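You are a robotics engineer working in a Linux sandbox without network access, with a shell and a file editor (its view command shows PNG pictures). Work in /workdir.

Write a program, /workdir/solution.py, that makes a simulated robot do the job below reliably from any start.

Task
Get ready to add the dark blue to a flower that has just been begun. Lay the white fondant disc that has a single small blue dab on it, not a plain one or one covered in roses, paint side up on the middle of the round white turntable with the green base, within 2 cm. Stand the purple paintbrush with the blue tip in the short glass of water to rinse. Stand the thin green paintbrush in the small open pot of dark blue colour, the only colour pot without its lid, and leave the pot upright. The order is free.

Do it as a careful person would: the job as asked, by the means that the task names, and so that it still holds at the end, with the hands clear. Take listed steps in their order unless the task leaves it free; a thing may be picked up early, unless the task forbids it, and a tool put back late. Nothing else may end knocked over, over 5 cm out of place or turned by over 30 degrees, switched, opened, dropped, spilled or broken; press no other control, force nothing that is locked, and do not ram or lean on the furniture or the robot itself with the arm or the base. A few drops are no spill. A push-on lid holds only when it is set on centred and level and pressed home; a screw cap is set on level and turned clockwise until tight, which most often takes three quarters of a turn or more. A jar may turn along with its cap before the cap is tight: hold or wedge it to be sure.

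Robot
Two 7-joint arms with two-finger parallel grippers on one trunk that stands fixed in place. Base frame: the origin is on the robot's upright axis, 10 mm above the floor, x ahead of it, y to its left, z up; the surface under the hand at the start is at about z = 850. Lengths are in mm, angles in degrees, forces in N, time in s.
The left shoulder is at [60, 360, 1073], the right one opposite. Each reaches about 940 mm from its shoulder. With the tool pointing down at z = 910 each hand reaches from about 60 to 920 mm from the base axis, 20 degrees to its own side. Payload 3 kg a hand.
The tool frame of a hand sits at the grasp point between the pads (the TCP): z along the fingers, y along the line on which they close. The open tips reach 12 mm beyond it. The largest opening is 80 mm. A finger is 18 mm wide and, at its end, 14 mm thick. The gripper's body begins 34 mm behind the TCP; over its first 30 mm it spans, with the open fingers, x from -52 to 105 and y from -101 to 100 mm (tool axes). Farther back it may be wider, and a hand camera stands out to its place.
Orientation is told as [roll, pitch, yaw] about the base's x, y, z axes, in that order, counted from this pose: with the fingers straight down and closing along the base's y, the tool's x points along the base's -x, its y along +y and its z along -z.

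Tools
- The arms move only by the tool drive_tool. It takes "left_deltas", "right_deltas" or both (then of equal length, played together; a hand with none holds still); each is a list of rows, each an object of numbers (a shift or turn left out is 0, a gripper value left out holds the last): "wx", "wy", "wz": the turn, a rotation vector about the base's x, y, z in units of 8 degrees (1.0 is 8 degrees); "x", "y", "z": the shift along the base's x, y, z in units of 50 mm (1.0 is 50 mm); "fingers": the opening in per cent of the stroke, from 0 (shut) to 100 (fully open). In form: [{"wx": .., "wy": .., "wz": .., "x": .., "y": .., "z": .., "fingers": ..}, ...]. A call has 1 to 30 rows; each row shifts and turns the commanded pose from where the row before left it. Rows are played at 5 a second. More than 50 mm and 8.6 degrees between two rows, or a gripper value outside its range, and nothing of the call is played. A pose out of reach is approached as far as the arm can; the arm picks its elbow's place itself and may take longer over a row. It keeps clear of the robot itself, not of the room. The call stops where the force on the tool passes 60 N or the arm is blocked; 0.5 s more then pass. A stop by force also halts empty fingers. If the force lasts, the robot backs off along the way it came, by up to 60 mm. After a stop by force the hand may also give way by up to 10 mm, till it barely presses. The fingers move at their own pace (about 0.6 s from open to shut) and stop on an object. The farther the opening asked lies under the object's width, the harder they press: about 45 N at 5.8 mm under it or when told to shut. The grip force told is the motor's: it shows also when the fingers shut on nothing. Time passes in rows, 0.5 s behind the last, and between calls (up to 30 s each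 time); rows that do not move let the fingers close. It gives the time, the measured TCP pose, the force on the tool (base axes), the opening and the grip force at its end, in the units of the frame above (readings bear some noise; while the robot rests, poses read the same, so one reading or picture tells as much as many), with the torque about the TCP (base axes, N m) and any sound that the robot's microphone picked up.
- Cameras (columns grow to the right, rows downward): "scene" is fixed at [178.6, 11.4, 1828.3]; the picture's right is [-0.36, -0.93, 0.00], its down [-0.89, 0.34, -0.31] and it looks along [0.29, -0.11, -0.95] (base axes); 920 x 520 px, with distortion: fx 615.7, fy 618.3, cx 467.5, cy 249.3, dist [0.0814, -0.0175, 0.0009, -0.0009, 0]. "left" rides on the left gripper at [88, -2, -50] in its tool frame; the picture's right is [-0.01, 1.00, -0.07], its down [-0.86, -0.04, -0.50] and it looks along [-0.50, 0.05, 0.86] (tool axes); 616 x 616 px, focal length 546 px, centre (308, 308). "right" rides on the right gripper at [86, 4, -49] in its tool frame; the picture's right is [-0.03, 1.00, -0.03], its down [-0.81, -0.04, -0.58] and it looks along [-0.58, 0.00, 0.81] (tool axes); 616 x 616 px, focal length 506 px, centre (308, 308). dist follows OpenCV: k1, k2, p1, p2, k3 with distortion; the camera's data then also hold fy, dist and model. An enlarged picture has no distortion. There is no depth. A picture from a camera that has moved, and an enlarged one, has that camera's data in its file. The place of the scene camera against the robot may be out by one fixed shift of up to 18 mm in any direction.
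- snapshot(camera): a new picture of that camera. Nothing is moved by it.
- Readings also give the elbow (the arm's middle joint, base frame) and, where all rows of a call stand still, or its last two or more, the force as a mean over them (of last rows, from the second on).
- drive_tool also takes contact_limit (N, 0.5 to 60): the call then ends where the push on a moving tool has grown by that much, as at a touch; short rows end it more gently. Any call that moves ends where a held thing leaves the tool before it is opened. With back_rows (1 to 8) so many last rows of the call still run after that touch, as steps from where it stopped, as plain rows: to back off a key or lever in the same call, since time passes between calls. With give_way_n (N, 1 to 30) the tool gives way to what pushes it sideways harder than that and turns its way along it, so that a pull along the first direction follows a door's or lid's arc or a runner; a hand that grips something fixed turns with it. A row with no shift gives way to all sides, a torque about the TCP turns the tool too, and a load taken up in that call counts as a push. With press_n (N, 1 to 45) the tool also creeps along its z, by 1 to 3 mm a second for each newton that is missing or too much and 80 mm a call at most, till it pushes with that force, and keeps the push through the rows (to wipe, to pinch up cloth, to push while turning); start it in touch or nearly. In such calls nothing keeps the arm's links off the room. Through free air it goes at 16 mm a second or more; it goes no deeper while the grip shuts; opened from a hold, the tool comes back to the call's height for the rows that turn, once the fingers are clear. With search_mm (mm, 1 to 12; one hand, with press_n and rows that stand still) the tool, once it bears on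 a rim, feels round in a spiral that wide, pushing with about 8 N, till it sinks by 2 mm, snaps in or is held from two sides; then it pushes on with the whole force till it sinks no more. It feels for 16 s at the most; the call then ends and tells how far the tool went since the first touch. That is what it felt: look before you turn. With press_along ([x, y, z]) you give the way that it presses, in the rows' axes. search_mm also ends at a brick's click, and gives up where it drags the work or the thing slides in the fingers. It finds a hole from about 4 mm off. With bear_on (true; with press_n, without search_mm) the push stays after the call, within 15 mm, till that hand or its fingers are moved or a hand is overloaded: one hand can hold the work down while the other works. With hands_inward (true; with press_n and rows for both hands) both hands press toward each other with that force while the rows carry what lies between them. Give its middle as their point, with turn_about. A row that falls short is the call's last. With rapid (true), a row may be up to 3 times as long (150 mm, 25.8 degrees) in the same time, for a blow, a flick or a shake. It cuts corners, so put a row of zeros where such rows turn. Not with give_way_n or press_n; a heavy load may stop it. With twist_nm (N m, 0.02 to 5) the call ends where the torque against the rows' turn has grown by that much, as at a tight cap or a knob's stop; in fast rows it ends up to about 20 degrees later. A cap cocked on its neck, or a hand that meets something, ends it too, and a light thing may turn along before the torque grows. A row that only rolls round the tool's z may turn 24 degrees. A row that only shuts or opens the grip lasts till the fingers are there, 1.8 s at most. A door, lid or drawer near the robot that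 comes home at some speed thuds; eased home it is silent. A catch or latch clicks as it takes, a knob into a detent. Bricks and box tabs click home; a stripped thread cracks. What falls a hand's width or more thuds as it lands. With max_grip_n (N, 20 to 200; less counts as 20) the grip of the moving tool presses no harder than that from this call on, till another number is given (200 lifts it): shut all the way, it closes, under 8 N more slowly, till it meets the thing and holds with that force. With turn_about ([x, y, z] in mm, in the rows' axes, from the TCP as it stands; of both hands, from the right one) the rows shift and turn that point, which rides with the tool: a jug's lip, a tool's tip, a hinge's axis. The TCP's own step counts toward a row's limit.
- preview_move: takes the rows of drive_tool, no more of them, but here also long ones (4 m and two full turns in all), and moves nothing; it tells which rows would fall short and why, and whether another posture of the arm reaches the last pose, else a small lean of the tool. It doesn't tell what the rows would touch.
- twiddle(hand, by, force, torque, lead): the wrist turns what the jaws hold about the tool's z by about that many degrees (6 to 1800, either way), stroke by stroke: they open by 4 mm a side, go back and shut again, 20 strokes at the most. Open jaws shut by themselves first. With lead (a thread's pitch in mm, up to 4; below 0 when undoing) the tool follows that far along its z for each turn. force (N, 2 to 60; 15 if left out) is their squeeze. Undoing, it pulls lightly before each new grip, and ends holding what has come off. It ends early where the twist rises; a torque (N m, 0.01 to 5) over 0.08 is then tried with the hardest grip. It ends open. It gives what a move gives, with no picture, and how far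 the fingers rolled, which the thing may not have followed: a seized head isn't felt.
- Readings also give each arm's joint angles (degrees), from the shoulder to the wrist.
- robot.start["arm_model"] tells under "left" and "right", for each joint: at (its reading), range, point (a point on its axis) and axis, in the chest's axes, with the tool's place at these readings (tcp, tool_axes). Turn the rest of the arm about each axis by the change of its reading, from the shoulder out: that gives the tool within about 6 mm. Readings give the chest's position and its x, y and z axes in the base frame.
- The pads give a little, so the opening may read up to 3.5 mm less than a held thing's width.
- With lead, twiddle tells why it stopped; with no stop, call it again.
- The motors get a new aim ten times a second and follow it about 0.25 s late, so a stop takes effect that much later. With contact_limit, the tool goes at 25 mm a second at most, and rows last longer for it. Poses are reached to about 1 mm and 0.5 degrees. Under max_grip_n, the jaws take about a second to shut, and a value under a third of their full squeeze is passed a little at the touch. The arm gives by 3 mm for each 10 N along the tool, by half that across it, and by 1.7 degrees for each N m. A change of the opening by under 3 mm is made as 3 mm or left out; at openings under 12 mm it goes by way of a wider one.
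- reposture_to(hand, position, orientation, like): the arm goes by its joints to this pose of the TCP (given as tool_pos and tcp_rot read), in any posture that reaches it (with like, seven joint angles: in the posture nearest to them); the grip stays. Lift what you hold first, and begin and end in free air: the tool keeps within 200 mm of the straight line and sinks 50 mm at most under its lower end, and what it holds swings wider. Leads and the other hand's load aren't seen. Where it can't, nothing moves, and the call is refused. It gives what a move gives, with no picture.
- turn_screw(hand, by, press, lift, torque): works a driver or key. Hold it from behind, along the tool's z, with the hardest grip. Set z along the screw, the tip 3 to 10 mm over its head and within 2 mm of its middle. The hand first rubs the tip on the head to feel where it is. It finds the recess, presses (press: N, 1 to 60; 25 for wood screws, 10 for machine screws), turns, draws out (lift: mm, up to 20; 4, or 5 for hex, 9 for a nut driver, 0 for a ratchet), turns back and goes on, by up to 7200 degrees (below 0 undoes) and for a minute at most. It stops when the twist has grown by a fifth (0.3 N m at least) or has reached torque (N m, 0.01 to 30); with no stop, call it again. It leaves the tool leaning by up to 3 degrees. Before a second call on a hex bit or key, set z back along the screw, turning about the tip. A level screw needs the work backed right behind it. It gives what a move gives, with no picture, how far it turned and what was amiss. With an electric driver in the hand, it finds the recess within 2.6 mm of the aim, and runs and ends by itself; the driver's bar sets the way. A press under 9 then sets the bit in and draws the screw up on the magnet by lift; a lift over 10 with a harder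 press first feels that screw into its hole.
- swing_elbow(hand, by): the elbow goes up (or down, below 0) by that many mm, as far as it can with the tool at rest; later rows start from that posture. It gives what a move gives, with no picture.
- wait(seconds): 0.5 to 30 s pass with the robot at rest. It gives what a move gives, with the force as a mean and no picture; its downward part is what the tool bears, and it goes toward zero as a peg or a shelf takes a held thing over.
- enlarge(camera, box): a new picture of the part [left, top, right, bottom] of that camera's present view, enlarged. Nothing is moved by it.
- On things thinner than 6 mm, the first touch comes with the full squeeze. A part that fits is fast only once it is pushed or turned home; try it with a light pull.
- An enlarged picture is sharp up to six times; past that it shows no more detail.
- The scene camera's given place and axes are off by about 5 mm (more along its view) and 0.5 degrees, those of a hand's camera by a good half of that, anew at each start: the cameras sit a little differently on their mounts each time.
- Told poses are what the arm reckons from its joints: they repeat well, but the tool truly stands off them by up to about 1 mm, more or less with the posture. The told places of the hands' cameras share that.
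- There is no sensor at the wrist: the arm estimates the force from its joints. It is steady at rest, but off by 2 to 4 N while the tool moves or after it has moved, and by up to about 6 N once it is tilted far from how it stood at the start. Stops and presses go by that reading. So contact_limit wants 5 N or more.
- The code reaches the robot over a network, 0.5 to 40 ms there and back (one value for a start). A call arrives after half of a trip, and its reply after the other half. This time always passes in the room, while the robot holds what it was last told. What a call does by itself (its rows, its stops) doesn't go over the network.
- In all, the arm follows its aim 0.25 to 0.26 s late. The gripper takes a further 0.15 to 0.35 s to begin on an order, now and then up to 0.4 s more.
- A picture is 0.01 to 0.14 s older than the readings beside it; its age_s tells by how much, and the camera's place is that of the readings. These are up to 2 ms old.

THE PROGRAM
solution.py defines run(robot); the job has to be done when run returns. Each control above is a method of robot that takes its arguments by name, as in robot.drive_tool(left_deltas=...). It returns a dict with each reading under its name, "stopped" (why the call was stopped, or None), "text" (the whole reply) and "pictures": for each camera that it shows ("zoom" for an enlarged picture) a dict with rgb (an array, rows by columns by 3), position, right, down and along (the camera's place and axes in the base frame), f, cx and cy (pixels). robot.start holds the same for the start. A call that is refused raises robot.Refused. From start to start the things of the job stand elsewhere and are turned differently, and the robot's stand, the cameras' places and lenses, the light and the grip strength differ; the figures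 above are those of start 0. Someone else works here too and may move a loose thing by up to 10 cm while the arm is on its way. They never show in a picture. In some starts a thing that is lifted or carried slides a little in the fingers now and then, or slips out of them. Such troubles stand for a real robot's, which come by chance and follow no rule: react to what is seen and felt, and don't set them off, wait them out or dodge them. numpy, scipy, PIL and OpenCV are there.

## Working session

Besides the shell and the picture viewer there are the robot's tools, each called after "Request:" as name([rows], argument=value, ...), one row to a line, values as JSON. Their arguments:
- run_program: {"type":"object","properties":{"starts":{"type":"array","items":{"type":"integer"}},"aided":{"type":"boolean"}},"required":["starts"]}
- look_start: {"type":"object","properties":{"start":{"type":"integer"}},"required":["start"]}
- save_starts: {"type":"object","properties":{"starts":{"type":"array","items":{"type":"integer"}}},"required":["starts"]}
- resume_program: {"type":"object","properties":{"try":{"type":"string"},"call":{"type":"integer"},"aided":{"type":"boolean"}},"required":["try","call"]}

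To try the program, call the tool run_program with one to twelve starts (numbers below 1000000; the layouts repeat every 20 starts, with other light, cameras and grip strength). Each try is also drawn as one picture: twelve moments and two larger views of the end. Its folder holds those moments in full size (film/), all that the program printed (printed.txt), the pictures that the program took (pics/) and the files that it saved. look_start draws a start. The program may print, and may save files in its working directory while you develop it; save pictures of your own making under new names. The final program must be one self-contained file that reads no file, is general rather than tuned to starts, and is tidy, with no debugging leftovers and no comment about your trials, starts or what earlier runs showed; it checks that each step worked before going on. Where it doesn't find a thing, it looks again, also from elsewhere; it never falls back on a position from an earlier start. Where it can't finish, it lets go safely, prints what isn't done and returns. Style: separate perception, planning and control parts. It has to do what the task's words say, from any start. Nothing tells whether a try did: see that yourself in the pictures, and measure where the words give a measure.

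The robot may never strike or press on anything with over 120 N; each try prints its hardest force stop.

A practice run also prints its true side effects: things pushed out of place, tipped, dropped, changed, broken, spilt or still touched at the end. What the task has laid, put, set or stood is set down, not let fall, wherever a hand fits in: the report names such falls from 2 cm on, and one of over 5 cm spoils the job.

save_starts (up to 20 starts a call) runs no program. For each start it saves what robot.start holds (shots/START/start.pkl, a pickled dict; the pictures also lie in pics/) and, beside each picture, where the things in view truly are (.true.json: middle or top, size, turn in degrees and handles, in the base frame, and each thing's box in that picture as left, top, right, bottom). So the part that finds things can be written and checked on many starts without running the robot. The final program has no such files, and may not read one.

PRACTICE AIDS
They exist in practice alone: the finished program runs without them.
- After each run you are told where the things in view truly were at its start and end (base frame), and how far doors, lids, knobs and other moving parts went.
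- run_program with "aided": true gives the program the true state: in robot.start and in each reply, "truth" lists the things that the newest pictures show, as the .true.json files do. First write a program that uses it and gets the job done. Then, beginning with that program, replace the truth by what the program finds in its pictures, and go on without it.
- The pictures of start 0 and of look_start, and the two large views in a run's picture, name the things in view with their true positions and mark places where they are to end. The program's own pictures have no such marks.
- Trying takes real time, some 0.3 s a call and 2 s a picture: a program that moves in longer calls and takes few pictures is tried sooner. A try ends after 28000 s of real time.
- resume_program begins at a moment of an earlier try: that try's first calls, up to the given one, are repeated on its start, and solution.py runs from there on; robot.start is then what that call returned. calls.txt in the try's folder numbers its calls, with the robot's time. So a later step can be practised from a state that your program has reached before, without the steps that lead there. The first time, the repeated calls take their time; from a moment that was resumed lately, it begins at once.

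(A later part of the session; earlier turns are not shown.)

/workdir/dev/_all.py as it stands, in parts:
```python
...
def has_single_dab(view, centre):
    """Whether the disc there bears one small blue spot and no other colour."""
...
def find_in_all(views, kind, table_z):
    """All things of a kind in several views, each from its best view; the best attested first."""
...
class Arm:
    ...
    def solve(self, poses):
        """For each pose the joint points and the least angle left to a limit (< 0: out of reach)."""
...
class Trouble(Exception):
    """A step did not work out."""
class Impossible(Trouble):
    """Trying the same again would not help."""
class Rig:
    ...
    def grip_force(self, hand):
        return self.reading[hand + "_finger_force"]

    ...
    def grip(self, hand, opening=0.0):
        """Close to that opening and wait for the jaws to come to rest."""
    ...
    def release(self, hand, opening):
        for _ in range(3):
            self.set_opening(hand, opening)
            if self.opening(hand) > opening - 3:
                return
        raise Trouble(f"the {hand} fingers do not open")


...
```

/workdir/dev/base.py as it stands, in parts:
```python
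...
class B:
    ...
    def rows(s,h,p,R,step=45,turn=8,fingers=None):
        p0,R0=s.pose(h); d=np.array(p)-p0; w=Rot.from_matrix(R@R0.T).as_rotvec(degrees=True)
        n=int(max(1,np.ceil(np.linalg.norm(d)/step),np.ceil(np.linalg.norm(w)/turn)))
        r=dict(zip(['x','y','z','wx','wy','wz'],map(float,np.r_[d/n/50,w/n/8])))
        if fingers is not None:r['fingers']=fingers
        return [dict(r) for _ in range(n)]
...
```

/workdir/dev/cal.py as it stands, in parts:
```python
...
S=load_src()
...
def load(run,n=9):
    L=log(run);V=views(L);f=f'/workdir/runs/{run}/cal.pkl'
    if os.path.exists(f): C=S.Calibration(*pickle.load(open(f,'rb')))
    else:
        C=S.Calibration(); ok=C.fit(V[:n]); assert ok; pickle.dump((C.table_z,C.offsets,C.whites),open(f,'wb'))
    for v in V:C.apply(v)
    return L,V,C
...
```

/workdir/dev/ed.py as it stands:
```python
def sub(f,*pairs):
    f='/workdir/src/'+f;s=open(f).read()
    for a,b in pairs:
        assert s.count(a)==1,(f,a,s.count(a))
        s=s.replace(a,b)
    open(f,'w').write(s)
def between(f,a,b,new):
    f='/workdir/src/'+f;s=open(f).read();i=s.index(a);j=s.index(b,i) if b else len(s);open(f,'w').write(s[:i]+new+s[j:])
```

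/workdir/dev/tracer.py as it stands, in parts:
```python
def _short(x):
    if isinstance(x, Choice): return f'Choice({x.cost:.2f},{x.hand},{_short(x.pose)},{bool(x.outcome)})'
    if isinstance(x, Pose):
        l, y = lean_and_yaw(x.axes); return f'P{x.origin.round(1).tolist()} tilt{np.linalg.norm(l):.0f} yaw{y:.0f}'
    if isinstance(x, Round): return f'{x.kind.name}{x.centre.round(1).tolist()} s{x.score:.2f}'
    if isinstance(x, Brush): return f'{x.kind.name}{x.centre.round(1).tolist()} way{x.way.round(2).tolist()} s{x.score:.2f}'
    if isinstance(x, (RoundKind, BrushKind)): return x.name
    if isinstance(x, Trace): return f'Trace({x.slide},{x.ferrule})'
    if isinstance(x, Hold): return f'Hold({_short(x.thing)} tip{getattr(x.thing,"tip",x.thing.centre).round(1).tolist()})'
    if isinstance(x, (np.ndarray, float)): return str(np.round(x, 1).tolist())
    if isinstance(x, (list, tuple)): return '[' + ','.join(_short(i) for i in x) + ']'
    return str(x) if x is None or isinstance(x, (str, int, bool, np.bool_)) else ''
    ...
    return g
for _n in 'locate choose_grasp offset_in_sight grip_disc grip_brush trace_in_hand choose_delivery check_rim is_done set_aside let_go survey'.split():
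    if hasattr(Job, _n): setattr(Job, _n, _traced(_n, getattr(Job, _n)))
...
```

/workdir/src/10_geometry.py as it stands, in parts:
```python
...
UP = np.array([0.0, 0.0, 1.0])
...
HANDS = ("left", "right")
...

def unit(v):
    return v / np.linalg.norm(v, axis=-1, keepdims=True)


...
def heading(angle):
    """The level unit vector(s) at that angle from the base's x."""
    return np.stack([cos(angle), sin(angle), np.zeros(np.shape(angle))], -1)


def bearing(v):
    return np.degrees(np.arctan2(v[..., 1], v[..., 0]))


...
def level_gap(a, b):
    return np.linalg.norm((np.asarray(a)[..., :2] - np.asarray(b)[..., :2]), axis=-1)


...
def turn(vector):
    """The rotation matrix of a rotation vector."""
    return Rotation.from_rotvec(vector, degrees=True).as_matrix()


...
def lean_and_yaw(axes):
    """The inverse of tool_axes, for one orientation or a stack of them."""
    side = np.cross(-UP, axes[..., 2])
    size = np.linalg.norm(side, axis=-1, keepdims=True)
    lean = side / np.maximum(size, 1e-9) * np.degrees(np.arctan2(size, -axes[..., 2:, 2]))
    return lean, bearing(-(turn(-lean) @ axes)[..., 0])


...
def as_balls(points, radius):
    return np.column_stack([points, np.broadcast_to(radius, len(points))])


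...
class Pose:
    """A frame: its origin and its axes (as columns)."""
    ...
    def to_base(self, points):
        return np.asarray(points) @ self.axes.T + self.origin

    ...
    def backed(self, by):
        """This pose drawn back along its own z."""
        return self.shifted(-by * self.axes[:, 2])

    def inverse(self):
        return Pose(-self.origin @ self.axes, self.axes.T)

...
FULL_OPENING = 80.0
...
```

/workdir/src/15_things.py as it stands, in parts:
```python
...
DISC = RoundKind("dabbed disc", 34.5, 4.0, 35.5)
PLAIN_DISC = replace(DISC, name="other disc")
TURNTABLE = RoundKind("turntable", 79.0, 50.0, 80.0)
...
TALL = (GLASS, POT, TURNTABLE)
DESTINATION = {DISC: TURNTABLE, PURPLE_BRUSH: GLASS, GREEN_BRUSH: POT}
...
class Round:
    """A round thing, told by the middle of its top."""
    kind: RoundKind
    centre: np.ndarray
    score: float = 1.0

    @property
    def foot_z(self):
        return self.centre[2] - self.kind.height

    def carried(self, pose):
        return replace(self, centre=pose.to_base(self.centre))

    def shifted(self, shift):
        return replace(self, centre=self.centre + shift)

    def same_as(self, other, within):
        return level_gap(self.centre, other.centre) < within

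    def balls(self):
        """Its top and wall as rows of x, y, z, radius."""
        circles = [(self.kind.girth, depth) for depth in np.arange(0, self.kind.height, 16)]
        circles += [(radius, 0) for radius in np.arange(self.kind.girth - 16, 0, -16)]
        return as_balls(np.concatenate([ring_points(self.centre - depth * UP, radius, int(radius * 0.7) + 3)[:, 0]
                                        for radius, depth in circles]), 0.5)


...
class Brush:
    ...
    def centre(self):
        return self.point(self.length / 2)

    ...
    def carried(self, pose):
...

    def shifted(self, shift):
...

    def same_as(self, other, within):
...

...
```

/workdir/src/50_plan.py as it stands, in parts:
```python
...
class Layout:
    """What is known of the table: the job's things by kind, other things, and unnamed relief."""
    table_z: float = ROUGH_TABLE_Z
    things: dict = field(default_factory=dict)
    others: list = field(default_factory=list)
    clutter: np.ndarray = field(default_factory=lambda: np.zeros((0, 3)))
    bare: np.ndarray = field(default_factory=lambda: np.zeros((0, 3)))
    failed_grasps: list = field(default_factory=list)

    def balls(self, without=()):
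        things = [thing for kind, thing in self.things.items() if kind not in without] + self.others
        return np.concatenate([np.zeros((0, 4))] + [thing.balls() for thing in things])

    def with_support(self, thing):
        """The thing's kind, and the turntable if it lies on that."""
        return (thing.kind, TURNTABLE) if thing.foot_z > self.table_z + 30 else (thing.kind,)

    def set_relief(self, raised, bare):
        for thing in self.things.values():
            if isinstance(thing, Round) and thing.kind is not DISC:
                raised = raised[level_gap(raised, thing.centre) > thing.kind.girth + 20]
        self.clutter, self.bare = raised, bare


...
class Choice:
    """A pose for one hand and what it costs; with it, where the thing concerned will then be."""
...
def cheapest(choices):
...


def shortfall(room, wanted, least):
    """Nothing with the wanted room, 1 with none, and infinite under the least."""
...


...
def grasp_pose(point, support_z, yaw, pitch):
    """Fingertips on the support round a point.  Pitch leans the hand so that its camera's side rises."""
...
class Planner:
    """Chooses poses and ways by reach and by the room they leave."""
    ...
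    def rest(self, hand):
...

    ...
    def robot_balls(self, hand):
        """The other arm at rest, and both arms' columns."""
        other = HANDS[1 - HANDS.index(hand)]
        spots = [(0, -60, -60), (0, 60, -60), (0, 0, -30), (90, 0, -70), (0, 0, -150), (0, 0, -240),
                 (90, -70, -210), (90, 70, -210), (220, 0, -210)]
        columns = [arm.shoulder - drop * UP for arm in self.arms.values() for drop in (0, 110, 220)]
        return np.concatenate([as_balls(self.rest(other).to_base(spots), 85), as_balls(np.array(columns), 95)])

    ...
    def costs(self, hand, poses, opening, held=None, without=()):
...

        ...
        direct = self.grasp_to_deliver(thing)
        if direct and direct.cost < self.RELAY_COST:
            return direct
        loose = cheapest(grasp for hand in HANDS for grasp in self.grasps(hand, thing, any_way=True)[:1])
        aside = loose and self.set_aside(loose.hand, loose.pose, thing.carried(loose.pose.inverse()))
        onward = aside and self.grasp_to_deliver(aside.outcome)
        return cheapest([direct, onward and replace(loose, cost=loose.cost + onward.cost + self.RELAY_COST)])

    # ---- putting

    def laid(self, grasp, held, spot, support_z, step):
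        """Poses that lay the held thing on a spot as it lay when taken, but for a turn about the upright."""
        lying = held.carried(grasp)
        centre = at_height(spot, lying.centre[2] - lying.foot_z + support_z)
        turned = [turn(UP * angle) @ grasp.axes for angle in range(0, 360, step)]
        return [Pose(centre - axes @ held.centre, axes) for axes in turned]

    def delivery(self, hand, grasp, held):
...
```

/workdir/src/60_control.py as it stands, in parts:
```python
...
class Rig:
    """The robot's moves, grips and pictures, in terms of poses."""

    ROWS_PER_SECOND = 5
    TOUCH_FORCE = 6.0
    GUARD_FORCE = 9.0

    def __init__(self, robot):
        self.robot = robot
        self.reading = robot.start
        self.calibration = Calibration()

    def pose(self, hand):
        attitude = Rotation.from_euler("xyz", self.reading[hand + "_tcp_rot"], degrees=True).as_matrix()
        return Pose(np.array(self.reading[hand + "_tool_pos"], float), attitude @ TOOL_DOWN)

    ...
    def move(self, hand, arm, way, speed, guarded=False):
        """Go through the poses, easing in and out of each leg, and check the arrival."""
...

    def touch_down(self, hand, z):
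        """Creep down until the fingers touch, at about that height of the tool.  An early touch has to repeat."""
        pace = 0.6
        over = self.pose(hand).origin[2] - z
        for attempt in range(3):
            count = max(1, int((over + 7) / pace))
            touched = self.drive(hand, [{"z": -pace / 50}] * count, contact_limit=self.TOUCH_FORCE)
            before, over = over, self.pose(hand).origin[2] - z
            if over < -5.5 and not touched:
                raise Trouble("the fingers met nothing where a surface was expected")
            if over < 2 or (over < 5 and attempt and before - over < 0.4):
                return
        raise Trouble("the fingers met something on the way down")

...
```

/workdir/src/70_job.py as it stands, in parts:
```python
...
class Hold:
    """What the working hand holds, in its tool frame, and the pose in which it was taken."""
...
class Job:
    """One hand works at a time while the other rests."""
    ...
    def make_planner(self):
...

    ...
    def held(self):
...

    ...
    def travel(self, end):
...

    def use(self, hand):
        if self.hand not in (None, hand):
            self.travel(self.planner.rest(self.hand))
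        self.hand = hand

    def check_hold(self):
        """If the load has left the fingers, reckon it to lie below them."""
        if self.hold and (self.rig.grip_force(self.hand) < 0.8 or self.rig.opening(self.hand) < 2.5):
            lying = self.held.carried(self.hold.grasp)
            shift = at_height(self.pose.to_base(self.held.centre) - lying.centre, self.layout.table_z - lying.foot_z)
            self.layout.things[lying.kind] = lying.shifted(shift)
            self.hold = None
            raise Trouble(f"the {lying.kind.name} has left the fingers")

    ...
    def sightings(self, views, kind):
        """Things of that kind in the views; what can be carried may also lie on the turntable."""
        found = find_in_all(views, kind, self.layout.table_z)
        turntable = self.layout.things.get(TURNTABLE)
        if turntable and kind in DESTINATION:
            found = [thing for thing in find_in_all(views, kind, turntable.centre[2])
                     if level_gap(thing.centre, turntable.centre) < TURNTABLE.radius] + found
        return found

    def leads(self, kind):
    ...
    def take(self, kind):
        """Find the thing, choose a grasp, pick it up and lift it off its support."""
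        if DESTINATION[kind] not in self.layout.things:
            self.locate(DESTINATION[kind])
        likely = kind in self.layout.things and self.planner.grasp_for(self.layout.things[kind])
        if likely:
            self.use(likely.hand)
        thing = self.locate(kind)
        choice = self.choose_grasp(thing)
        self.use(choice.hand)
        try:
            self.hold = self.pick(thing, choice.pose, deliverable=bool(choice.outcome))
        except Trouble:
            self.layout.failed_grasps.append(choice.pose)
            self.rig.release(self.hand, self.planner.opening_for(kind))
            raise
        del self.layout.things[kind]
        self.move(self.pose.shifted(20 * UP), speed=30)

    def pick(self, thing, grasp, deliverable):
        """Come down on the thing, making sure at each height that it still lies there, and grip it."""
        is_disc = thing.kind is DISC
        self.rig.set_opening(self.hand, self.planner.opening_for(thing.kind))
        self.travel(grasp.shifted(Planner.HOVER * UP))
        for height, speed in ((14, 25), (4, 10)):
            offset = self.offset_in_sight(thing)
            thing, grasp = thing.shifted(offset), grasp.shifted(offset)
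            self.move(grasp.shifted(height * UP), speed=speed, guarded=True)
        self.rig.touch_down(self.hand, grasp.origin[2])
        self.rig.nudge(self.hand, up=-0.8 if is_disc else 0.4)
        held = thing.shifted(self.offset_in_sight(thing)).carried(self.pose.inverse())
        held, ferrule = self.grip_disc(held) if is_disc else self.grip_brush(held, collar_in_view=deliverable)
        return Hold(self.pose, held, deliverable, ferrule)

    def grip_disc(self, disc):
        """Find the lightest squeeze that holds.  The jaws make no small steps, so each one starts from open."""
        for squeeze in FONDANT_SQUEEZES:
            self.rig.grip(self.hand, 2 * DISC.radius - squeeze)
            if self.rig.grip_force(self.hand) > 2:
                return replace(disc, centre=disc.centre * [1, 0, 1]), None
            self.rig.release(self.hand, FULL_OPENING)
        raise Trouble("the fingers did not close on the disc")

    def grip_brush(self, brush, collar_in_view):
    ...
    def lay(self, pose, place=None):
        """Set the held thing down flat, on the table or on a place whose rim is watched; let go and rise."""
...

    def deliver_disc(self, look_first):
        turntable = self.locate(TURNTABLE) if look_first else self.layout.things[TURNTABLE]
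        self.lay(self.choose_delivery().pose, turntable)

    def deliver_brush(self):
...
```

Request:
resume_program(try="032_start128", call=111)

```text
start 128: the program ran to its end; ended at 227 s after 2 calls; force stops 0; side effects: topper tipped; topper was dropped, not set down; picture: runs/037_start128/film.png
truly, at the start (base frame, mm): part-painted topper middle [558.0, -5.0, 854.0], turned -5.0 degrees; turntable top top [493.0, -314.0, 902.0], turned -93.0 degrees; purple paintbrush middle [694.0, -123.0, 856.0], turned -60.0 degrees; water glass middle [429.0, -78.0, 892.0], turned 5.0 degrees; green liner brush middle [521.0, 212.0, 856.0], turned -93.0 degrees; gel colour pot middle [365.0, -166.0, 870.0], turned 76.0 degrees; turntable plate middle [493.0, -314.0, 896.0], turned to -0.0 degrees (shut 0.0, open 360.0); icing turntable middle [493.0, -314.0, 871.0], turned -93.0 degrees; fondant lump middle [680.0, 318.0, 863.0]; orange wash brush middle [654.0, -424.0, 856.0], turned 176.0 degrees; pink dusting brush middle [657.0, -470.0, 856.0], turned 172.0 degrees; paint palette middle [773.0, 67.0, 859.0], turned -100.0 degrees; cocktail stick middle [813.0, 279.0, 857.0], turned -26.0 degrees; fondant rolling pin middle [726.0, 412.0, 864.0], turned 90.0 degrees; cocktail stick middle [826.0, 273.0, 857.0], turned -26.0 degrees; stick dish middle [832.0, 270.0, 856.0], turned -116.0 degrees
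truly, at the end (base frame, mm): part-painted topper middle [574.0, -383.0, 854.0], turned 42.0 degrees; turntable top top [493.0, -314.0, 902.0], turned -93.0 degrees; purple paintbrush middle [694.0, -123.0, 856.0], turned -60.0 degrees; water glass middle [429.0, -78.0, 892.0], turned 5.0 degrees; green liner brush middle [521.0, 212.0, 856.0], turned -93.0 degrees; gel colour pot middle [365.0, -166.0, 870.0], turned 76.0 degrees; turntable plate middle [493.0, -314.0, 896.0], turned to 0.2 degrees (shut 0.0, open 360.0); icing turntable middle [493.0, -314.0, 871.0], turned -93.0 degrees
truly, parts that move: turntable plate turns from 0 (shut) to 360 (open) degrees: -0 at the start, -0 to 0.2 on the way, 0.2 at the end
left [299.7, 359.6, 1232.5] [59.9, -70.6, -26.5, 138.0, -26.6, 108.8, 41.6] [-45.0, 614.9, 1247.1]
  -> 225.5 [299.6, 359.4, 1233.1] [0.0, -57.1, 0.3, 140.5, -0.2, 96.6, 0.0] None t_joint angles: [28.8, -65.9, -20.2, 140.2, -14.4, 102.2, 32.0]
right_elbow: [-151.0, -508.9, 1272.9]
chest position: [0.0, 0.1, 1072.8]
chest axes: [[1.0, 0.0, 0.0], [0.0, 1.0, 0.0], [0.0, 0.0, 1.0]]
right [282.3, -396.8, 1234.7] [28.8, -65.9, -20.2, 140.2, -14.4, 102.2, 32.0] [-151.0, -508.9, 1272.9]
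  -> 227.2 [282.0, -396.5, 1234.7] [-6.1, -59.1, -3.9, 140.9, 1.2, 98.9, 7.3] None right_joint angles: [-6.1, -59.1, -3.9, 140.9, 1.2, 98.9, 7.3]
right_elbow: [-168.0, -341.0, 1306.2]
chest position: [-0.1, 0.1, 1072.8]
chest axes: [[1.0, 0.0, 0.0], [0.0, 1.0, 0.0], [0.0, 0.0, 1.0]]
```

```bash
cd /workdir; cp -r src dev/src_v1; cd dev; cat > e1.py <<'E'
from ed import *
sub('10_geometry.py',
('''def unit(v):''','''def other_hand(hand):
    return HANDS[1 - HANDS.index(hand)]


def unit(v):'''))
sub('15_things.py',
('''    centre: np.ndarray
    score: float = 1.0

    @property
    def foot_z''','''    centre: np.ndarray
    score: float = 1.0
    overturned: bool = False

    @property
    def foot_z'''))
sub('50_plan.py',
('''    failed_grasps: list = field(default_factory=list)
''','''    failed_grasps: list = field(default_factory=list)
    falls: dict = field(default_factory=dict)   # by kind, where a thing last left the fingers
'''),
('''    def set_relief(self''','''    def may_be_fallen_disc(self, blank):
        """Whether a blank disc has newly turned up near where the dabbed one fell."""
        known = any(other.kind is PLAIN_DISC and other.same_as(blank, 25) for other in self.others)
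        return DISC in self.falls and blank.same_as(self.falls[DISC], 300) and not known

    def set_relief(self'''),
('''        other = HANDS[1 - HANDS.index(hand)]
''',''),
('''        return np.concatenate([as_balls(self.rest(other).to_base(spots), 85), as_balls(np.array(columns), 95)])''',
'''        resting = self.rest(other_hand(hand)).to_base(spots)
        return np.concatenate([as_balls(resting, 85), as_balls(np.array(columns), 95)])'''),
('''    # ---- putting
''','''    def lift(self, grasp, held):
        """Poses that raise the held thing a little and draw it from under the turntable's rim, if it lies there."""
        raised, turntable = grasp.shifted(20 * UP), self.layout.things.get(TURNTABLE)
        if not turntable or grasp.origin[2] > turntable.centre[2]:
            return [raised]
        inmost = min(held.carried(grasp).balls()[:, :3], key=lambda point: level_gap(point, turntable.centre))
        overlap = max(TURNTABLE.girth + 6 - level_gap(inmost, turntable.centre), 0)
        return [raised, raised.shifted(overlap * heading(bearing(inmost - turntable.centre)))]

    # ---- turning the disc over

    def on_edge(self, hand, grasp, held, spot, roll):
        """The pose that holds the disc on edge at a spot, facing the other arm.  At no roll the camera is on top."""
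        side = self.arms[hand].side
        yaw = side * (90 + roll) - lean_and_yaw(grasp.axes)[1]
        axes = turn([-90 * side, 0, 0]) @ turn(UP * yaw) @ grasp.axes
        return Pose(spot - axes @ held.centre, axes)

    def hand_over(self, grasp, held):
        """A pose for each hand in which both hold the disc, face to face and with crossed jaws."""
        options = []
        for x, y, height, roll in itertools.product((440, 520, 600), (-90, 0, 90), (200, 280), (-45, 45)):
            spot = np.array([x, y, self.layout.table_z + height])
            poses = {hand: self.on_edge(hand, grasp, held, spot, self.arms[hand].side * roll) for hand in HANDS}
            cost = sum(self.costs(hand, [pose, pose.backed(self.HOVER)], FULL_OPENING).max()
                       for hand, pose in poses.items())
            options.append((cost + height / 200 + shortfall(level_gap(self.layout.balls(), spot).min(), 120, 0), poses))
        cost, poses = min(options, key=lambda option: option[0])
        return poses if np.isfinite(cost) else None

    # ---- putting
'''))
sub('60_control.py',
('''    GUARD_FORCE = 9.0
''','''    GUARD_FORCE = 9.0
    REST_POSTURE = [0, -57, 0, 140, 0, 97, 0]
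'''),
('''    def touch_down(self''','''    def is_wound(self, hand):
        """On ways round the table the upper arm winds about its own axis, towards the joints' ends."""
        return abs(self.reading[hand + "_joint angles"][2]) > 15

    def unwind(self, hand):
        if self.is_wound(hand):
            with suppress(self.robot.Refused):
                self.reading = self.robot.reposture_to(
                    hand=hand, position=self.reading[hand + "_tool_pos"],
                    orientation=self.reading[hand + "_tcp_rot"], like=self.REST_POSTURE)

    def touch_down(self'''))
sub('70_job.py',
('''        if self.hand not in (None, hand):
            self.travel(self.planner.rest(self.hand))
        self.hand = hand
''','''        if self.hand not in (None, hand):
            self.retire()
        self.hand = hand
'''),
('''    def use(self, hand):''','''    def retire(self):
        self.travel(self.planner.rest(self.hand))
        self.rig.unwind(self.hand)

    def use(self, hand):'''),
('''            self.layout.things[lying.kind] = lying.shifted(shift)
''','''            self.layout.things[lying.kind] = self.layout.falls[lying.kind] = lying.shifted(shift)
'''),
('''        if turntable and kind in DESTINATION:
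            found = [thing for thing in find_in_all(views, kind, turntable.centre[2])
                     if level_gap(thing.centre, turntable.centre) < TURNTABLE.radius] + found
        return found
''','''        if turntable and kind not in TALL:
            found = [thing for thing in find_in_all(views, kind, turntable.centre[2])
                     if level_gap(thing.centre, turntable.centre) < TURNTABLE.radius] + found
        if kind is DISC and not found:
            found = [replace(blank, kind=DISC, overturned=True) for blank in self.sightings(views, PLAIN_DISC)
                     if self.layout.may_be_fallen_disc(blank)]
        return found
'''),
('''        self.move(self.pose.shifted(20 * UP), speed=30)
''','''        self.move(*self.planner.lift(self.pose, self.held), speed=30)
'''))
E
python e1.py; cat > t11.py <<'E'
from cal import *
L,V,C=load('033_start128')
class R: start=L[0][2]; Refused=Exception
J=S.Job(R); J.rig.calibration=C; J.planner=P=J.make_planner(); lay=J.layout; lay.table_z=C.table_z
for kind in S.itertools.chain(*S.DESTINATION.items()):
    lay.things[kind]=S.find_in_all(V[:9],kind,C.table_z)[0]
d=lay.things.pop(S.DISC)
for pitch in (0,-12,15):
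    g=S.grasp_pose(d.centre,d.foot_z,70,pitch); held=d.carried(g.inverse())
    for h in S.HANDS:
        for roll in (-90,-45,0,45,90):
            ps=[P.on_edge(h,g,held,np.array([x,y,C.table_z+z]),roll) for z in (200,280) for x in (440,520,600) for y in (-90,0,90)]
            if pitch==0 or abs(roll)==45: print(pitch,h,roll,ps[0].axes[:,0].round(1),ps[0].axes[:,2].round(1),J.arms[h].solve(ps)[1].round())
    t=time.time();r=P.hand_over(g,held);print({h:(p.origin,p.axes[:,1].round(2)) for h,p in r.items()},time.time()-t)
E
python t11.py
```

```text
0 left -90 [-1.  0. -0.] [ 0. -1. -0.] [36. 28. 23. 49. 41. 37. 55. 56. 52. 37. 29. 23. 50. 42. 37. 57. 57. 53.]
0 left -45 [-0.7 -0.   0.7] [ 0. -1. -0.] [36. 28. 23. 49. 41. 37. 55. 56. 52. 37. 29. 23. 50. 42. 37. 57. 57. 53.]
0 left 0 [-0. -0.  1.] [ 0. -1. -0.] [36. 28. 23. 49. 41. 37. 55. 56. 52. 37. 29. 23. 50. 42. 37. 57. 57. 53.]
0 left 45 [ 0.7 -0.   0.7] [ 0. -1. -0.] [-74. -73. -72. -69. -69. -69. -64. -64. -65. -64. -62. -60. -60. -60. -59. -56. -56. -56.]
0 left 90 [ 1. -0.  0.] [ 0. -1. -0.] [-29. -28. -27. -24. -24. -24. -19. -19. -20. -19. -17. -15. -15. -15. -14. -11. -11. -11.]
0 right -90 [-1.  0.  0.] [ 0.  1. -0.] [23. 28. 36. 37. 41. 49. 52. 56. 55. 23. 29. 37. 37. 42. 50. 53. 57. 57.]
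0 right -45 [-0.7  0.   0.7] [ 0.  1. -0.] [23. 28. 36. 37. 41. 49. 52. 56. 55. 23. 29. 37. 37. 42. 50. 53. 57. 57.]
0 right 0 [-0.  0.  1.] [ 0.  1. -0.] [23. 28. 36. 37. 41. 49. 52. 56. 55. 23. 29. 37. 37. 42. 50. 53. 57. 57.]
0 right 45 [0.7 0.  0.7] [ 0.  1. -0.] [-72. -73. -74. -69. -69. -69. -65. -64. -64. -60. -62. -64. -59. -60. -60. -56. -56. -56.]
0 right 90 [ 1. -0. -0.] [ 0.  1. -0.] [-27. -28. -29. -24. -24. -24. -20. -19. -19. -15. -17. -19. -14. -15. -15. -11. -11. -11.]Traceback (most recent call last):
  File "/workdir/dev/t11.py", line 14, in <module>
    t=time.time();r=P.hand_over(g,held);print({h:(p.origin,p.axes[:,1].round(2)) for h,p in r.items()},time.time()-t)
                                                                                            ^^^^^^^
AttributeError: 'NoneType' object has no attribute 'items'
```

```bash
cd /workdir/dev; cat > e2.py <<'E'
from ed import *
between('50_plan.py','    # ---- turning the disc over','    # ---- putting','''    # ---- turning the disc over

    def on_edge(self, hand, grasp, held, spot, yaw):
        """The pose that holds the disc on edge at a spot, with its far side to the other arm."""
        side = self.arms[hand].side
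        axes = turn([-90 * side, 0, 0]) @ turn(UP * (side * yaw - lean_and_yaw(grasp.axes)[1])) @ grasp.axes
        return Pose(spot - axes @ held.centre, axes)

    def hand_over(self, giver, grasp, held):
        """Where to hold the disc out; the outcome is the pose in which the other hand takes it, with crossed jaws."""
        hands, choices = (giver, other_hand(giver)), []
        for x, y, height in itertools.product((440, 520, 600), (-90, 0, 90), (200, 280)):
            spot = np.array([x, y, self.layout.table_z + height])
            poses = [self.on_edge(hand, grasp, held, spot, yaw) for hand, yaw in zip(hands, (0, 90))]
            cost = height / 200 + shortfall(level_gap(self.layout.balls(), spot).min(), 120, 0)
            for hand, pose in zip(hands, poses):
                cost += self.costs(hand, [pose, pose.backed(self.HOVER)], FULL_OPENING).max()
            choices.append(Choice(cost, giver, *poses))
        return cheapest(choices)

''')
sub('70_job.py',
('''        held, ferrule = self.grip_disc(held) if is_disc else self.grip_brush(held, collar_in_view=deliverable)
        return Hold(self.pose, held, deliverable, ferrule)

    def grip_disc(self, disc):
        """Find the lightest squeeze that holds.  The jaws make no small steps, so each one starts from open."""
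        for squeeze in FONDANT_SQUEEZES:
            self.rig.grip(self.hand, 2 * DISC.radius - squeeze)
            if self.rig.grip_force(self.hand) > 2:
                return replace(disc, centre=disc.centre * [1, 0, 1]), None
            self.rig.release(self.hand, FULL_OPENING)
''','''        if is_disc:
            self.grip_disc(self.hand)
            return Hold(self.pose, replace(held, centre=held.centre * [1, 0, 1]), deliverable)
        held, ferrule = self.grip_brush(held, collar_in_view=deliverable)
        return Hold(self.pose, held, deliverable, ferrule)

    def grip_disc(self, hand):
        """Find the lightest squeeze that holds.  The jaws make no small steps, so each one starts from open."""
        for squeeze in FONDANT_SQUEEZES:
            self.rig.grip(hand, 2 * DISC.radius - squeeze)
            if self.rig.grip_force(hand) > 2:
                return
            self.rig.release(hand, FULL_OPENING)
'''),
('''    # ---- putting
''','''    # ---- turning the disc over

    def shows_dab(self, hand, pose):
        """Whether a hand that is about to take the held disc in that pose sees the dab on it."""
        view = self.rig.view(hand)
        view.pose = self.hold.grasp @ pose.inverse() @ view.pose
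        return has_single_dab(view, self.held.carried(self.hold.grasp).centre + DISC.height * UP)

    def pass_on(self, pose):
        """Let the other hand take the disc if it sees the dab.  The hand that is left empty goes to rest."""
        taker = other_hand(self.hand)
        try:
            self.rig.release(taker, FULL_OPENING)
            self.rig.move(taker, self.arms[taker], [pose.backed(Planner.HOVER)], speed=220)
            self.check_hold()
            if self.shows_dab(taker, pose):
                self.rig.move(taker, self.arms[taker], [pose], speed=25, guarded=True)
                self.grip_disc(taker)
                self.hand, self.hold.thing = taker, replace(self.held, overturned=False)
        finally:
            empty = other_hand(self.hand)
            self.rig.release(empty, FULL_OPENING)
            way = [self.rig.pose(empty).backed(Planner.HOVER), self.planner.rest(empty)]
            self.rig.move(empty, self.arms[empty], way, speed=180)

    def turn_over(self):
        """Pass the disc from hand to hand.  One that is blank on both sides is put back."""
        choice = self.planner.hand_over(self.hand, self.hold.grasp, self.held)
        if not choice:
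            raise Impossible("there is no room to turn the disc over")
        self.travel(choice.pose)
        self.pass_on(choice.outcome)
        if self.held.overturned:
            self.lay(self.hold.grasp)
            self.layout.others.append(replace(self.layout.things.pop(DISC), kind=PLAIN_DISC))
            raise Trouble("that was a plain disc")

    # ---- putting
'''),
('''    def deliver_disc(self, look_first):
''','''    def deliver_disc(self, look_first):
        if self.held.overturned:
            self.turn_over()
'''))
E
python e2.py; cat > drop_rim.py <<'E'

_J={};_init=Job.__init__
def _i(self,robot):
    _init(self,robot);rng=np.random.default_rng(int(abs(robot.start['left_tool_pos'][0]*1000+robot.start['pictures']['left']['f']*77)))
    _J.update(job=self,gap=rng.uniform(86,108),armed=True)
Job.__init__=_i
_drive=Rig.drive
def _d(self,hand,rows,**o):
    J=_J.get('job')
    if J and J.hold and not o and len(rows)>3 and _J['armed'] and J.held.kind is DISC:
        P=self.pose(hand).origin+50*np.cumsum([[r.get(k,0) for k in 'xyz'] for r in rows],0)
        g=level_gap(P,J.layout.things[TURNTABLE].centre)
        if g.min()<_J['gap']:
            _J['armed']=False
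            n=int(np.argmax(g<_J['gap']));f=(g[n-1]-_J['gap'])/(g[n-1]-g[n])
            _drive(self,hand,rows[:n]+[{k:v*f for k,v in rows[n].items()}]);_drive(self,hand,[{'fingers':100}]);_drive(self,hand,[{'fingers':80}])
            print('INJECT',round(_J['gap']),self.pose(hand).origin.round());return 'injected loss'
    return _drive(self,hand,rows,**o)
Rig.drive=_d
E
sed -i "s/let_go survey'/let_go survey shows_dab pass_on turn_over'/" tracer.py
sed -i "s/s{x.score:.2f}'\$/s{x.score:.2f}' + ' OVERTURNED' * getattr(x, 'overturned', False)/" tracer.py
cd ..; cat src/*.py dev/drop_rim.py dev/tracer.py dev/recorder.py > solution.py; python -c "import ast;ast.parse(open('solution.py').read())"
```

```text
(no output)
```

Request:
run_program(starts=[0,1,2,3,4,6], aided=true)

```text
start 0: the program ran to its end; ended at 362 s after 201 calls; force stops 0; side effects: none; picture: runs/038_start0/film.png
truly, at the start (base frame, mm): part-painted topper middle [546.0, 40.0, 853.0], turned 44.0 degrees; turntable top top [472.0, -321.0, 900.0], turned -90.0 degrees; purple paintbrush middle [664.0, -121.0, 854.0], turned -57.0 degrees; water glass middle [481.0, -58.0, 890.0], turned -179.0 degrees; green liner brush middle [474.0, 205.0, 854.0], turned -90.0 degrees; gel colour pot middle [404.0, -39.0, 868.0], turned 111.0 degrees; turntable plate middle [472.0, -321.0, 895.0], turned to -0.0 degrees (shut 0.0, open 360.0); icing turntable middle [472.0, -321.0, 869.0], turned -90.0 degrees; paint palette middle [724.0, 86.0, 858.0], turned -69.0 degrees; fondant lump middle [628.0, 318.0, 861.0]; orange wash brush middle [638.0, -424.0, 854.0], turned 179.0 degrees; cocktail stick middle [751.0, 287.0, 855.0], turned -23.0 degrees; cocktail stick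 middle [763.0, 282.0, 855.0], turned -23.0 degrees; cocktail stick middle [774.0, 277.0, 855.0], turned -24.0 degrees; stick dish middle [769.0, 280.0, 855.0], turned -113.0 degrees; cocktail stick middle [787.0, 272.0, 855.0], turned -22.0 degrees
truly, at the end (base frame, mm): part-painted topper middle [471.0, -320.0, 903.0], turned -109.0 degrees; turntable top top [472.0, -321.0, 900.0], turned -91.0 degrees; purple paintbrush middle [498.0, -64.0, 920.0], turned 163.0 degrees; water glass middle [481.0, -58.0, 890.0], turned -179.0 degrees; green liner brush middle [392.0, -61.0, 915.0], turned 58.0 degrees; gel colour pot middle [405.0, -37.0, 868.0], turned 112.0 degrees; turntable plate middle [472.0, -321.0, 895.0], turned to -0.3 degrees (shut 0.0, open 360.0); icing turntable middle [472.0, -321.0, 869.0], turned -90.0 degrees
truly, parts that move: turntable plate turns from 0 (shut) to 360 (open) degrees: -0 at the start, -0.4 to -0 on the way, -0.3 at the end
dabbed disc: the dabbed disc is not under the hand
INJECT 100 [ 542. -251.  937.]
dabbed disc: injected loss
dabbed disc: the dabbed disc has to be taken in another way
Done: dabbed disc to turntable
Done: purple brush to water glass
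Done: green brush to open colour pot

start 1: the program ran to its end; ended at 518 s after 277 calls; force stops 0; side effects: topper tipped; picture: runs/038_start1/film.png
truly, at the start (base frame, mm): part-painted topper middle [529.0, 24.0, 854.0], turned 60.0 degrees; turntable top top [450.0, -329.0, 902.0], turned -91.0 degrees; purple paintbrush middle [643.0, -129.0, 856.0], turned -57.0 degrees; water glass middle [393.0, -102.0, 892.0], turned 155.0 degrees; green liner brush middle [456.0, 197.0, 856.0], turned -91.0 degrees; gel colour pot middle [374.0, 17.0, 870.0], turned 155.0 degrees; turntable plate middle [450.0, -329.0, 896.0], turned to -0.0 degrees (shut 0.0, open 360.0); orange wash brush middle [615.0, -432.0, 856.0], turned 178.0 degrees; pink dusting brush middle [621.0, -478.0, 856.0], turned 174.0 degrees; fondant lump middle [611.0, 310.0, 863.0]; paint palette middle [712.0, 80.0, 859.0], turned -120.0 degrees; cocktail stick middle [720.0, 262.0, 857.0], turned 10.0 degrees; cocktail stick middle [733.0, 264.0, 857.0], turned 11.0 degrees; stick dish middle [739.0, 266.0, 856.0], turned -80.0 degrees; cocktail stick middle [745.0, 267.0, 857.0], turned 10.0 degrees; cocktail stick middle [759.0, 269.0, 857.0], turned 12.0 degrees
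truly, at the end (base frame, mm): part-painted topper middle [451.0, -240.0, 883.0], turned 17.0 degrees; turntable top top [450.0, -329.0, 902.0], turned -90.0 degrees; purple paintbrush middle [410.0, -109.0, 922.0], turned 168.0 degrees; water glass middle [393.0, -102.0, 892.0], turned 155.0 degrees; green liner brush middle [356.0, 34.0, 916.0], turned -43.0 degrees; gel colour pot middle [376.0, 15.0, 870.0], turned 155.0 degrees; turntable plate middle [450.0, -329.0, 896.0], turned to 1.0 degrees (shut 0.0, open 360.0); icing turntable middle [450.0, -329.0, 871.0], turned -91.0 degrees
truly, parts that move: turntable plate turns from 0 (shut) to 360 (open) degrees: -0 at the start, -0 to 1 on the way, 1 at the end
INJECT 105 [ 473. -226.  938.]
dabbed disc: injected loss
dabbed disc: the dabbed disc is nowhere to be seen
dabbed disc: the dabbed disc is nowhere to be seen
Not done: dabbed disc to turntable
Done: purple brush to water glass
Done: green brush to open colour pot

start 2: the program ran to its end; ended at 371 s after 192 calls; force stops 0; side effects: none; picture: runs/038_start2/film.png
truly, at the start (base frame, mm): part-painted topper middle [540.0, -24.0, 855.0], turned 171.0 degrees; turntable top top [496.0, -275.0, 902.0], turned -92.0 degrees; purple paintbrush middle [695.0, -81.0, 856.0], turned -59.0 degrees; water glass middle [657.0, -221.0, 892.0], turned 50.0 degrees; green liner brush middle [517.0, 251.0, 856.0], turned -92.0 degrees; gel colour pot middle [580.0, 76.0, 870.0], turned -126.0 degrees; turntable plate middle [496.0, -275.0, 897.0], turned to -0.0 degrees (shut 0.0, open 360.0); icing turntable middle [496.0, -275.0, 871.0], turned -92.0 degrees; orange wash brush middle [659.0, -383.0, 856.0], turned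 177.0 degrees; fondant lump middle [675.0, 359.0, 863.0]; paint palette middle [770.0, 130.0, 860.0], turned -44.0 degrees; pink dusting brush middle [663.0, -428.0, 856.0], turned 173.0 degrees; gold dust pan middle [772.0, -209.0, 859.0], turned -62.0 degrees; cocktail stick middle [758.0, 306.0, 857.0], turned -34.0 degrees; cocktail stick middle [769.0, 298.0, 857.0], turned -34.0 degrees; stick dish middle [774.0, 295.0, 857.0], turned -124.0 degrees
truly, at the end (base frame, mm): part-painted topper middle [497.0, -276.0, 905.0], turned -110.0 degrees; turntable top top [496.0, -275.0, 902.0], turned -92.0 degrees; purple paintbrush middle [671.0, -233.0, 922.0], turned 137.0 degrees; water glass middle [657.0, -221.0, 892.0], turned 50.0 degrees; green liner brush middle [579.0, 47.0, 916.0], turned 70.0 degrees; gel colour pot middle [580.0, 76.0, 870.0], turned -127.0 degrees; turntable plate middle [496.0, -275.0, 897.0], turned to 0.4 degrees (shut 0.0, open 360.0); icing turntable middle [496.0, -275.0, 871.0], turned -92.0 degrees
truly, parts that move: turntable plate turns from 0 (shut) to 360 (open) degrees: -0 at the start, -0 to 0.4 on the way, 0.4 at the end
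INJECT 87 [ 511. -190.  939.]
dabbed disc: injected loss
Done: dabbed disc to turntable
Done: purple brush to water glass
Done: green brush to open colour pot

start 3: the program ran to its end; ended at 260 s after 147 calls; force stops 0; side effects: none; picture: runs/038_start3/film.png
truly, at the start (base frame, mm): part-painted topper middle [606.0, 120.0, 857.0], turned -2.0 degrees; turntable top top [490.0, -297.0, 905.0], turned -89.0 degrees; purple paintbrush middle [678.0, -92.0, 859.0], turned -56.0 degrees; water glass middle [371.0, -92.0, 895.0], turned 62.0 degrees; green liner brush middle [481.0, 229.0, 859.0], turned -89.0 degrees; gel colour pot middle [384.0, -211.0, 873.0], turned 71.0 degrees; turntable plate middle [490.0, -297.0, 899.0], turned to -0.0 degrees (shut 0.0, open 360.0); icing turntable middle [490.0, -297.0, 874.0], turned -89.0 degrees; orange wash brush middle [658.0, -395.0, 859.0], turned 180.0 degrees; paint palette middle [747.0, 122.0, 862.0], turned -76.0 degrees; pink dusting brush middle [665.0, -441.0, 859.0], turned 176.0 degrees; plain topper middle [720.0, -61.0, 857.0], turned -91.0 degrees; fondant lump middle [633.0, 346.0, 866.0]; gold dust pan middle [792.0, -192.0, 861.0], turned -33.0 degrees; purple lid middle [859.0, -226.0, 889.0], turned -78.0 degrees; cocktail stick middle [732.0, 322.0, 860.0], turned -4.0 degrees
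truly, at the end (base frame, mm): part-painted topper middle [490.0, -296.0, 907.0], turned 4.0 degrees; turntable top top [490.0, -297.0, 905.0], turned -89.0 degrees; purple paintbrush middle [362.0, -76.0, 925.0], turned -55.0 degrees; water glass middle [371.0, -92.0, 895.0], turned 62.0 degrees; green liner brush middle [362.0, -227.0, 919.0], turned 44.0 degrees; gel colour pot middle [384.0, -210.0, 873.0], turned 73.0 degrees; turntable plate middle [490.0, -297.0, 899.0], turned to -0.3 degrees (shut 0.0, open 360.0); icing turntable middle [490.0, -297.0, 874.0], turned -89.0 degrees
truly, parts that move: turntable plate turns from 0 (shut) to 360 (open) degrees: -0 at the start, -0.5 to -0 on the way, -0.3 at the end
INJECT 102 [ 518. -197.  942.]
dabbed disc: injected loss
Done: dabbed disc to turntable
Done: purple brush to water glass
Done: green brush to open colour pot

start 4: the program ran to its end; ended at 339 s after 188 calls; force stops 0; side effects: none; picture: runs/038_start4/film.png
truly, at the start (base frame, mm): part-painted topper middle [498.0, 109.0, 866.0], turned 74.0 degrees; turntable top top [501.0, -292.0, 914.0], turned -85.0 degrees; purple paintbrush middle [675.0, -76.0, 868.0], turned -52.0 degrees; water glass middle [495.0, -101.0, 904.0], turned -20.0 degrees; green liner brush middle [458.0, 232.0, 868.0], turned -85.0 degrees; gel colour pot middle [323.0, 181.0, 882.0], turned 59.0 degrees; turntable plate middle [501.0, -292.0, 909.0], turned to -0.0 degrees (shut 0.0, open 360.0); fondant lump middle [602.0, 359.0, 875.0]; cocktail stick middle [732.0, 317.0, 869.0], turned 6.0 degrees; cocktail stick middle [745.0, 318.0, 869.0], turned 6.0 degrees; icing turntable middle [501.0, -292.0, 883.0], turned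 -85.0 degrees; paint palette middle [735.0, 146.0, 871.0], turned -71.0 degrees; stick dish middle [752.0, 319.0, 868.0], turned -84.0 degrees; cocktail stick middle [758.0, 320.0, 869.0], turned 5.0 degrees; cocktail stick middle [772.0, 321.0, 869.0], turned 7.0 degrees; orange wash brush middle [675.0, -379.0, 868.0], turned -176.0 degrees
truly, at the end (base frame, mm): part-painted topper middle [502.0, -292.0, 916.0], turned -156.0 degrees; turntable top top [501.0, -292.0, 914.0], turned -86.0 degrees; purple paintbrush middle [510.0, -107.0, 931.0], turned -175.0 degrees; water glass middle [495.0, -101.0, 904.0], turned -20.0 degrees; green liner brush middle [298.0, 190.0, 929.0], turned -32.0 degrees; gel colour pot middle [324.0, 181.0, 882.0], turned 58.0 degrees; turntable plate middle [501.0, -292.0, 909.0], turned to -0.7 degrees (shut 0.0, open 360.0); icing turntable middle [501.0, -292.0, 883.0], turned -85.0 degrees
truly, parts that move: turntable plate turns from 0 (shut) to 360 (open) degrees: -0 at the start, -0.7 to -0 on the way, -0.7 at the end
INJECT 95 [ 560. -217.  952.]
dabbed disc: injected loss
dabbed disc: the dabbed disc has to be taken in another way
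Done: dabbed disc to turntable
Done: purple brush to water glass
Done: green brush to open colour pot

start 6: the program ran to its end; ended at 872 s after 439 calls; force stops 0; side effects: topper on the floor; topper broken; topper was dropped, not set down; picture: runs/038_start6/film.png
truly, at the start (base frame, mm): part-painted topper middle [511.0, 113.0, 870.0], turned 110.0 degrees; turntable top top [564.0, -229.0, 917.0], turned -85.0 degrees; purple paintbrush middle [735.0, -11.0, 871.0], turned -51.0 degrees; water glass middle [610.0, -42.0, 907.0], turned 35.0 degrees; green liner brush middle [515.0, 295.0, 871.0], turned -85.0 degrees; gel colour pot middle [618.0, 273.0, 885.0], turned -152.0 degrees; turntable plate middle [564.0, -229.0, 912.0], turned to -0.0 degrees (shut 0.0, open 360.0); icing turntable middle [564.0, -229.0, 886.0], turned -85.0 degrees; fondant lump middle [657.0, 423.0, 879.0]; orange wash brush middle [739.0, -314.0, 871.0], turned -176.0 degrees; plain topper middle [768.0, 25.0, 870.0], turned -117.0 degrees; fondant rolling pin middle [689.0, 523.0, 880.0], turned 98.0 degrees; cocktail stick middle [764.0, 380.0, 872.0], turned 9.0 degrees; gold dust pan middle [842.0, -92.0, 874.0], turned -30.0 degrees
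truly, at the end (base frame, mm): turntable top top [564.0, -229.0, 917.0], turned -85.0 degrees; purple paintbrush middle [606.0, -24.0, 937.0], turned -83.0 degrees; water glass middle [610.0, -42.0, 907.0], turned 35.0 degrees; green liner brush middle [631.0, 250.0, 932.0], turned 117.0 degrees; gel colour pot middle [618.0, 274.0, 885.0], turned -153.0 degrees; turntable plate middle [564.0, -229.0, 912.0], turned to 0.0 degrees (shut 0.0, open 360.0)
truly, parts that move: turntable plate turns from 0 (shut) to 360 (open) degrees: -0 at the start, -0 to -0 on the way, 0 at the end
 short of its pose
dabbed disc: the dabbed disc is nowhere to be seen
green brush: stopped in row 5 (left hand): the force on the tool changed by as much as was asked; the commanded pose now lies on the row's line, as far along asgreen brush: stopped in row 5 (left hand): the force on the tool changed by as much as was asked; the commanded pose now lies on the row's line, as far along asgreen brush: the green brush is not under the hand
green brush: the green brush is not under the hand
green brush: the green brush is not under the hand
dabbed disc: the dabbed disc is nowhere to be seen
Not done: dabbed disc to turntable
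Done: purple brush to water glass
Done: green brush to open colour pot
```

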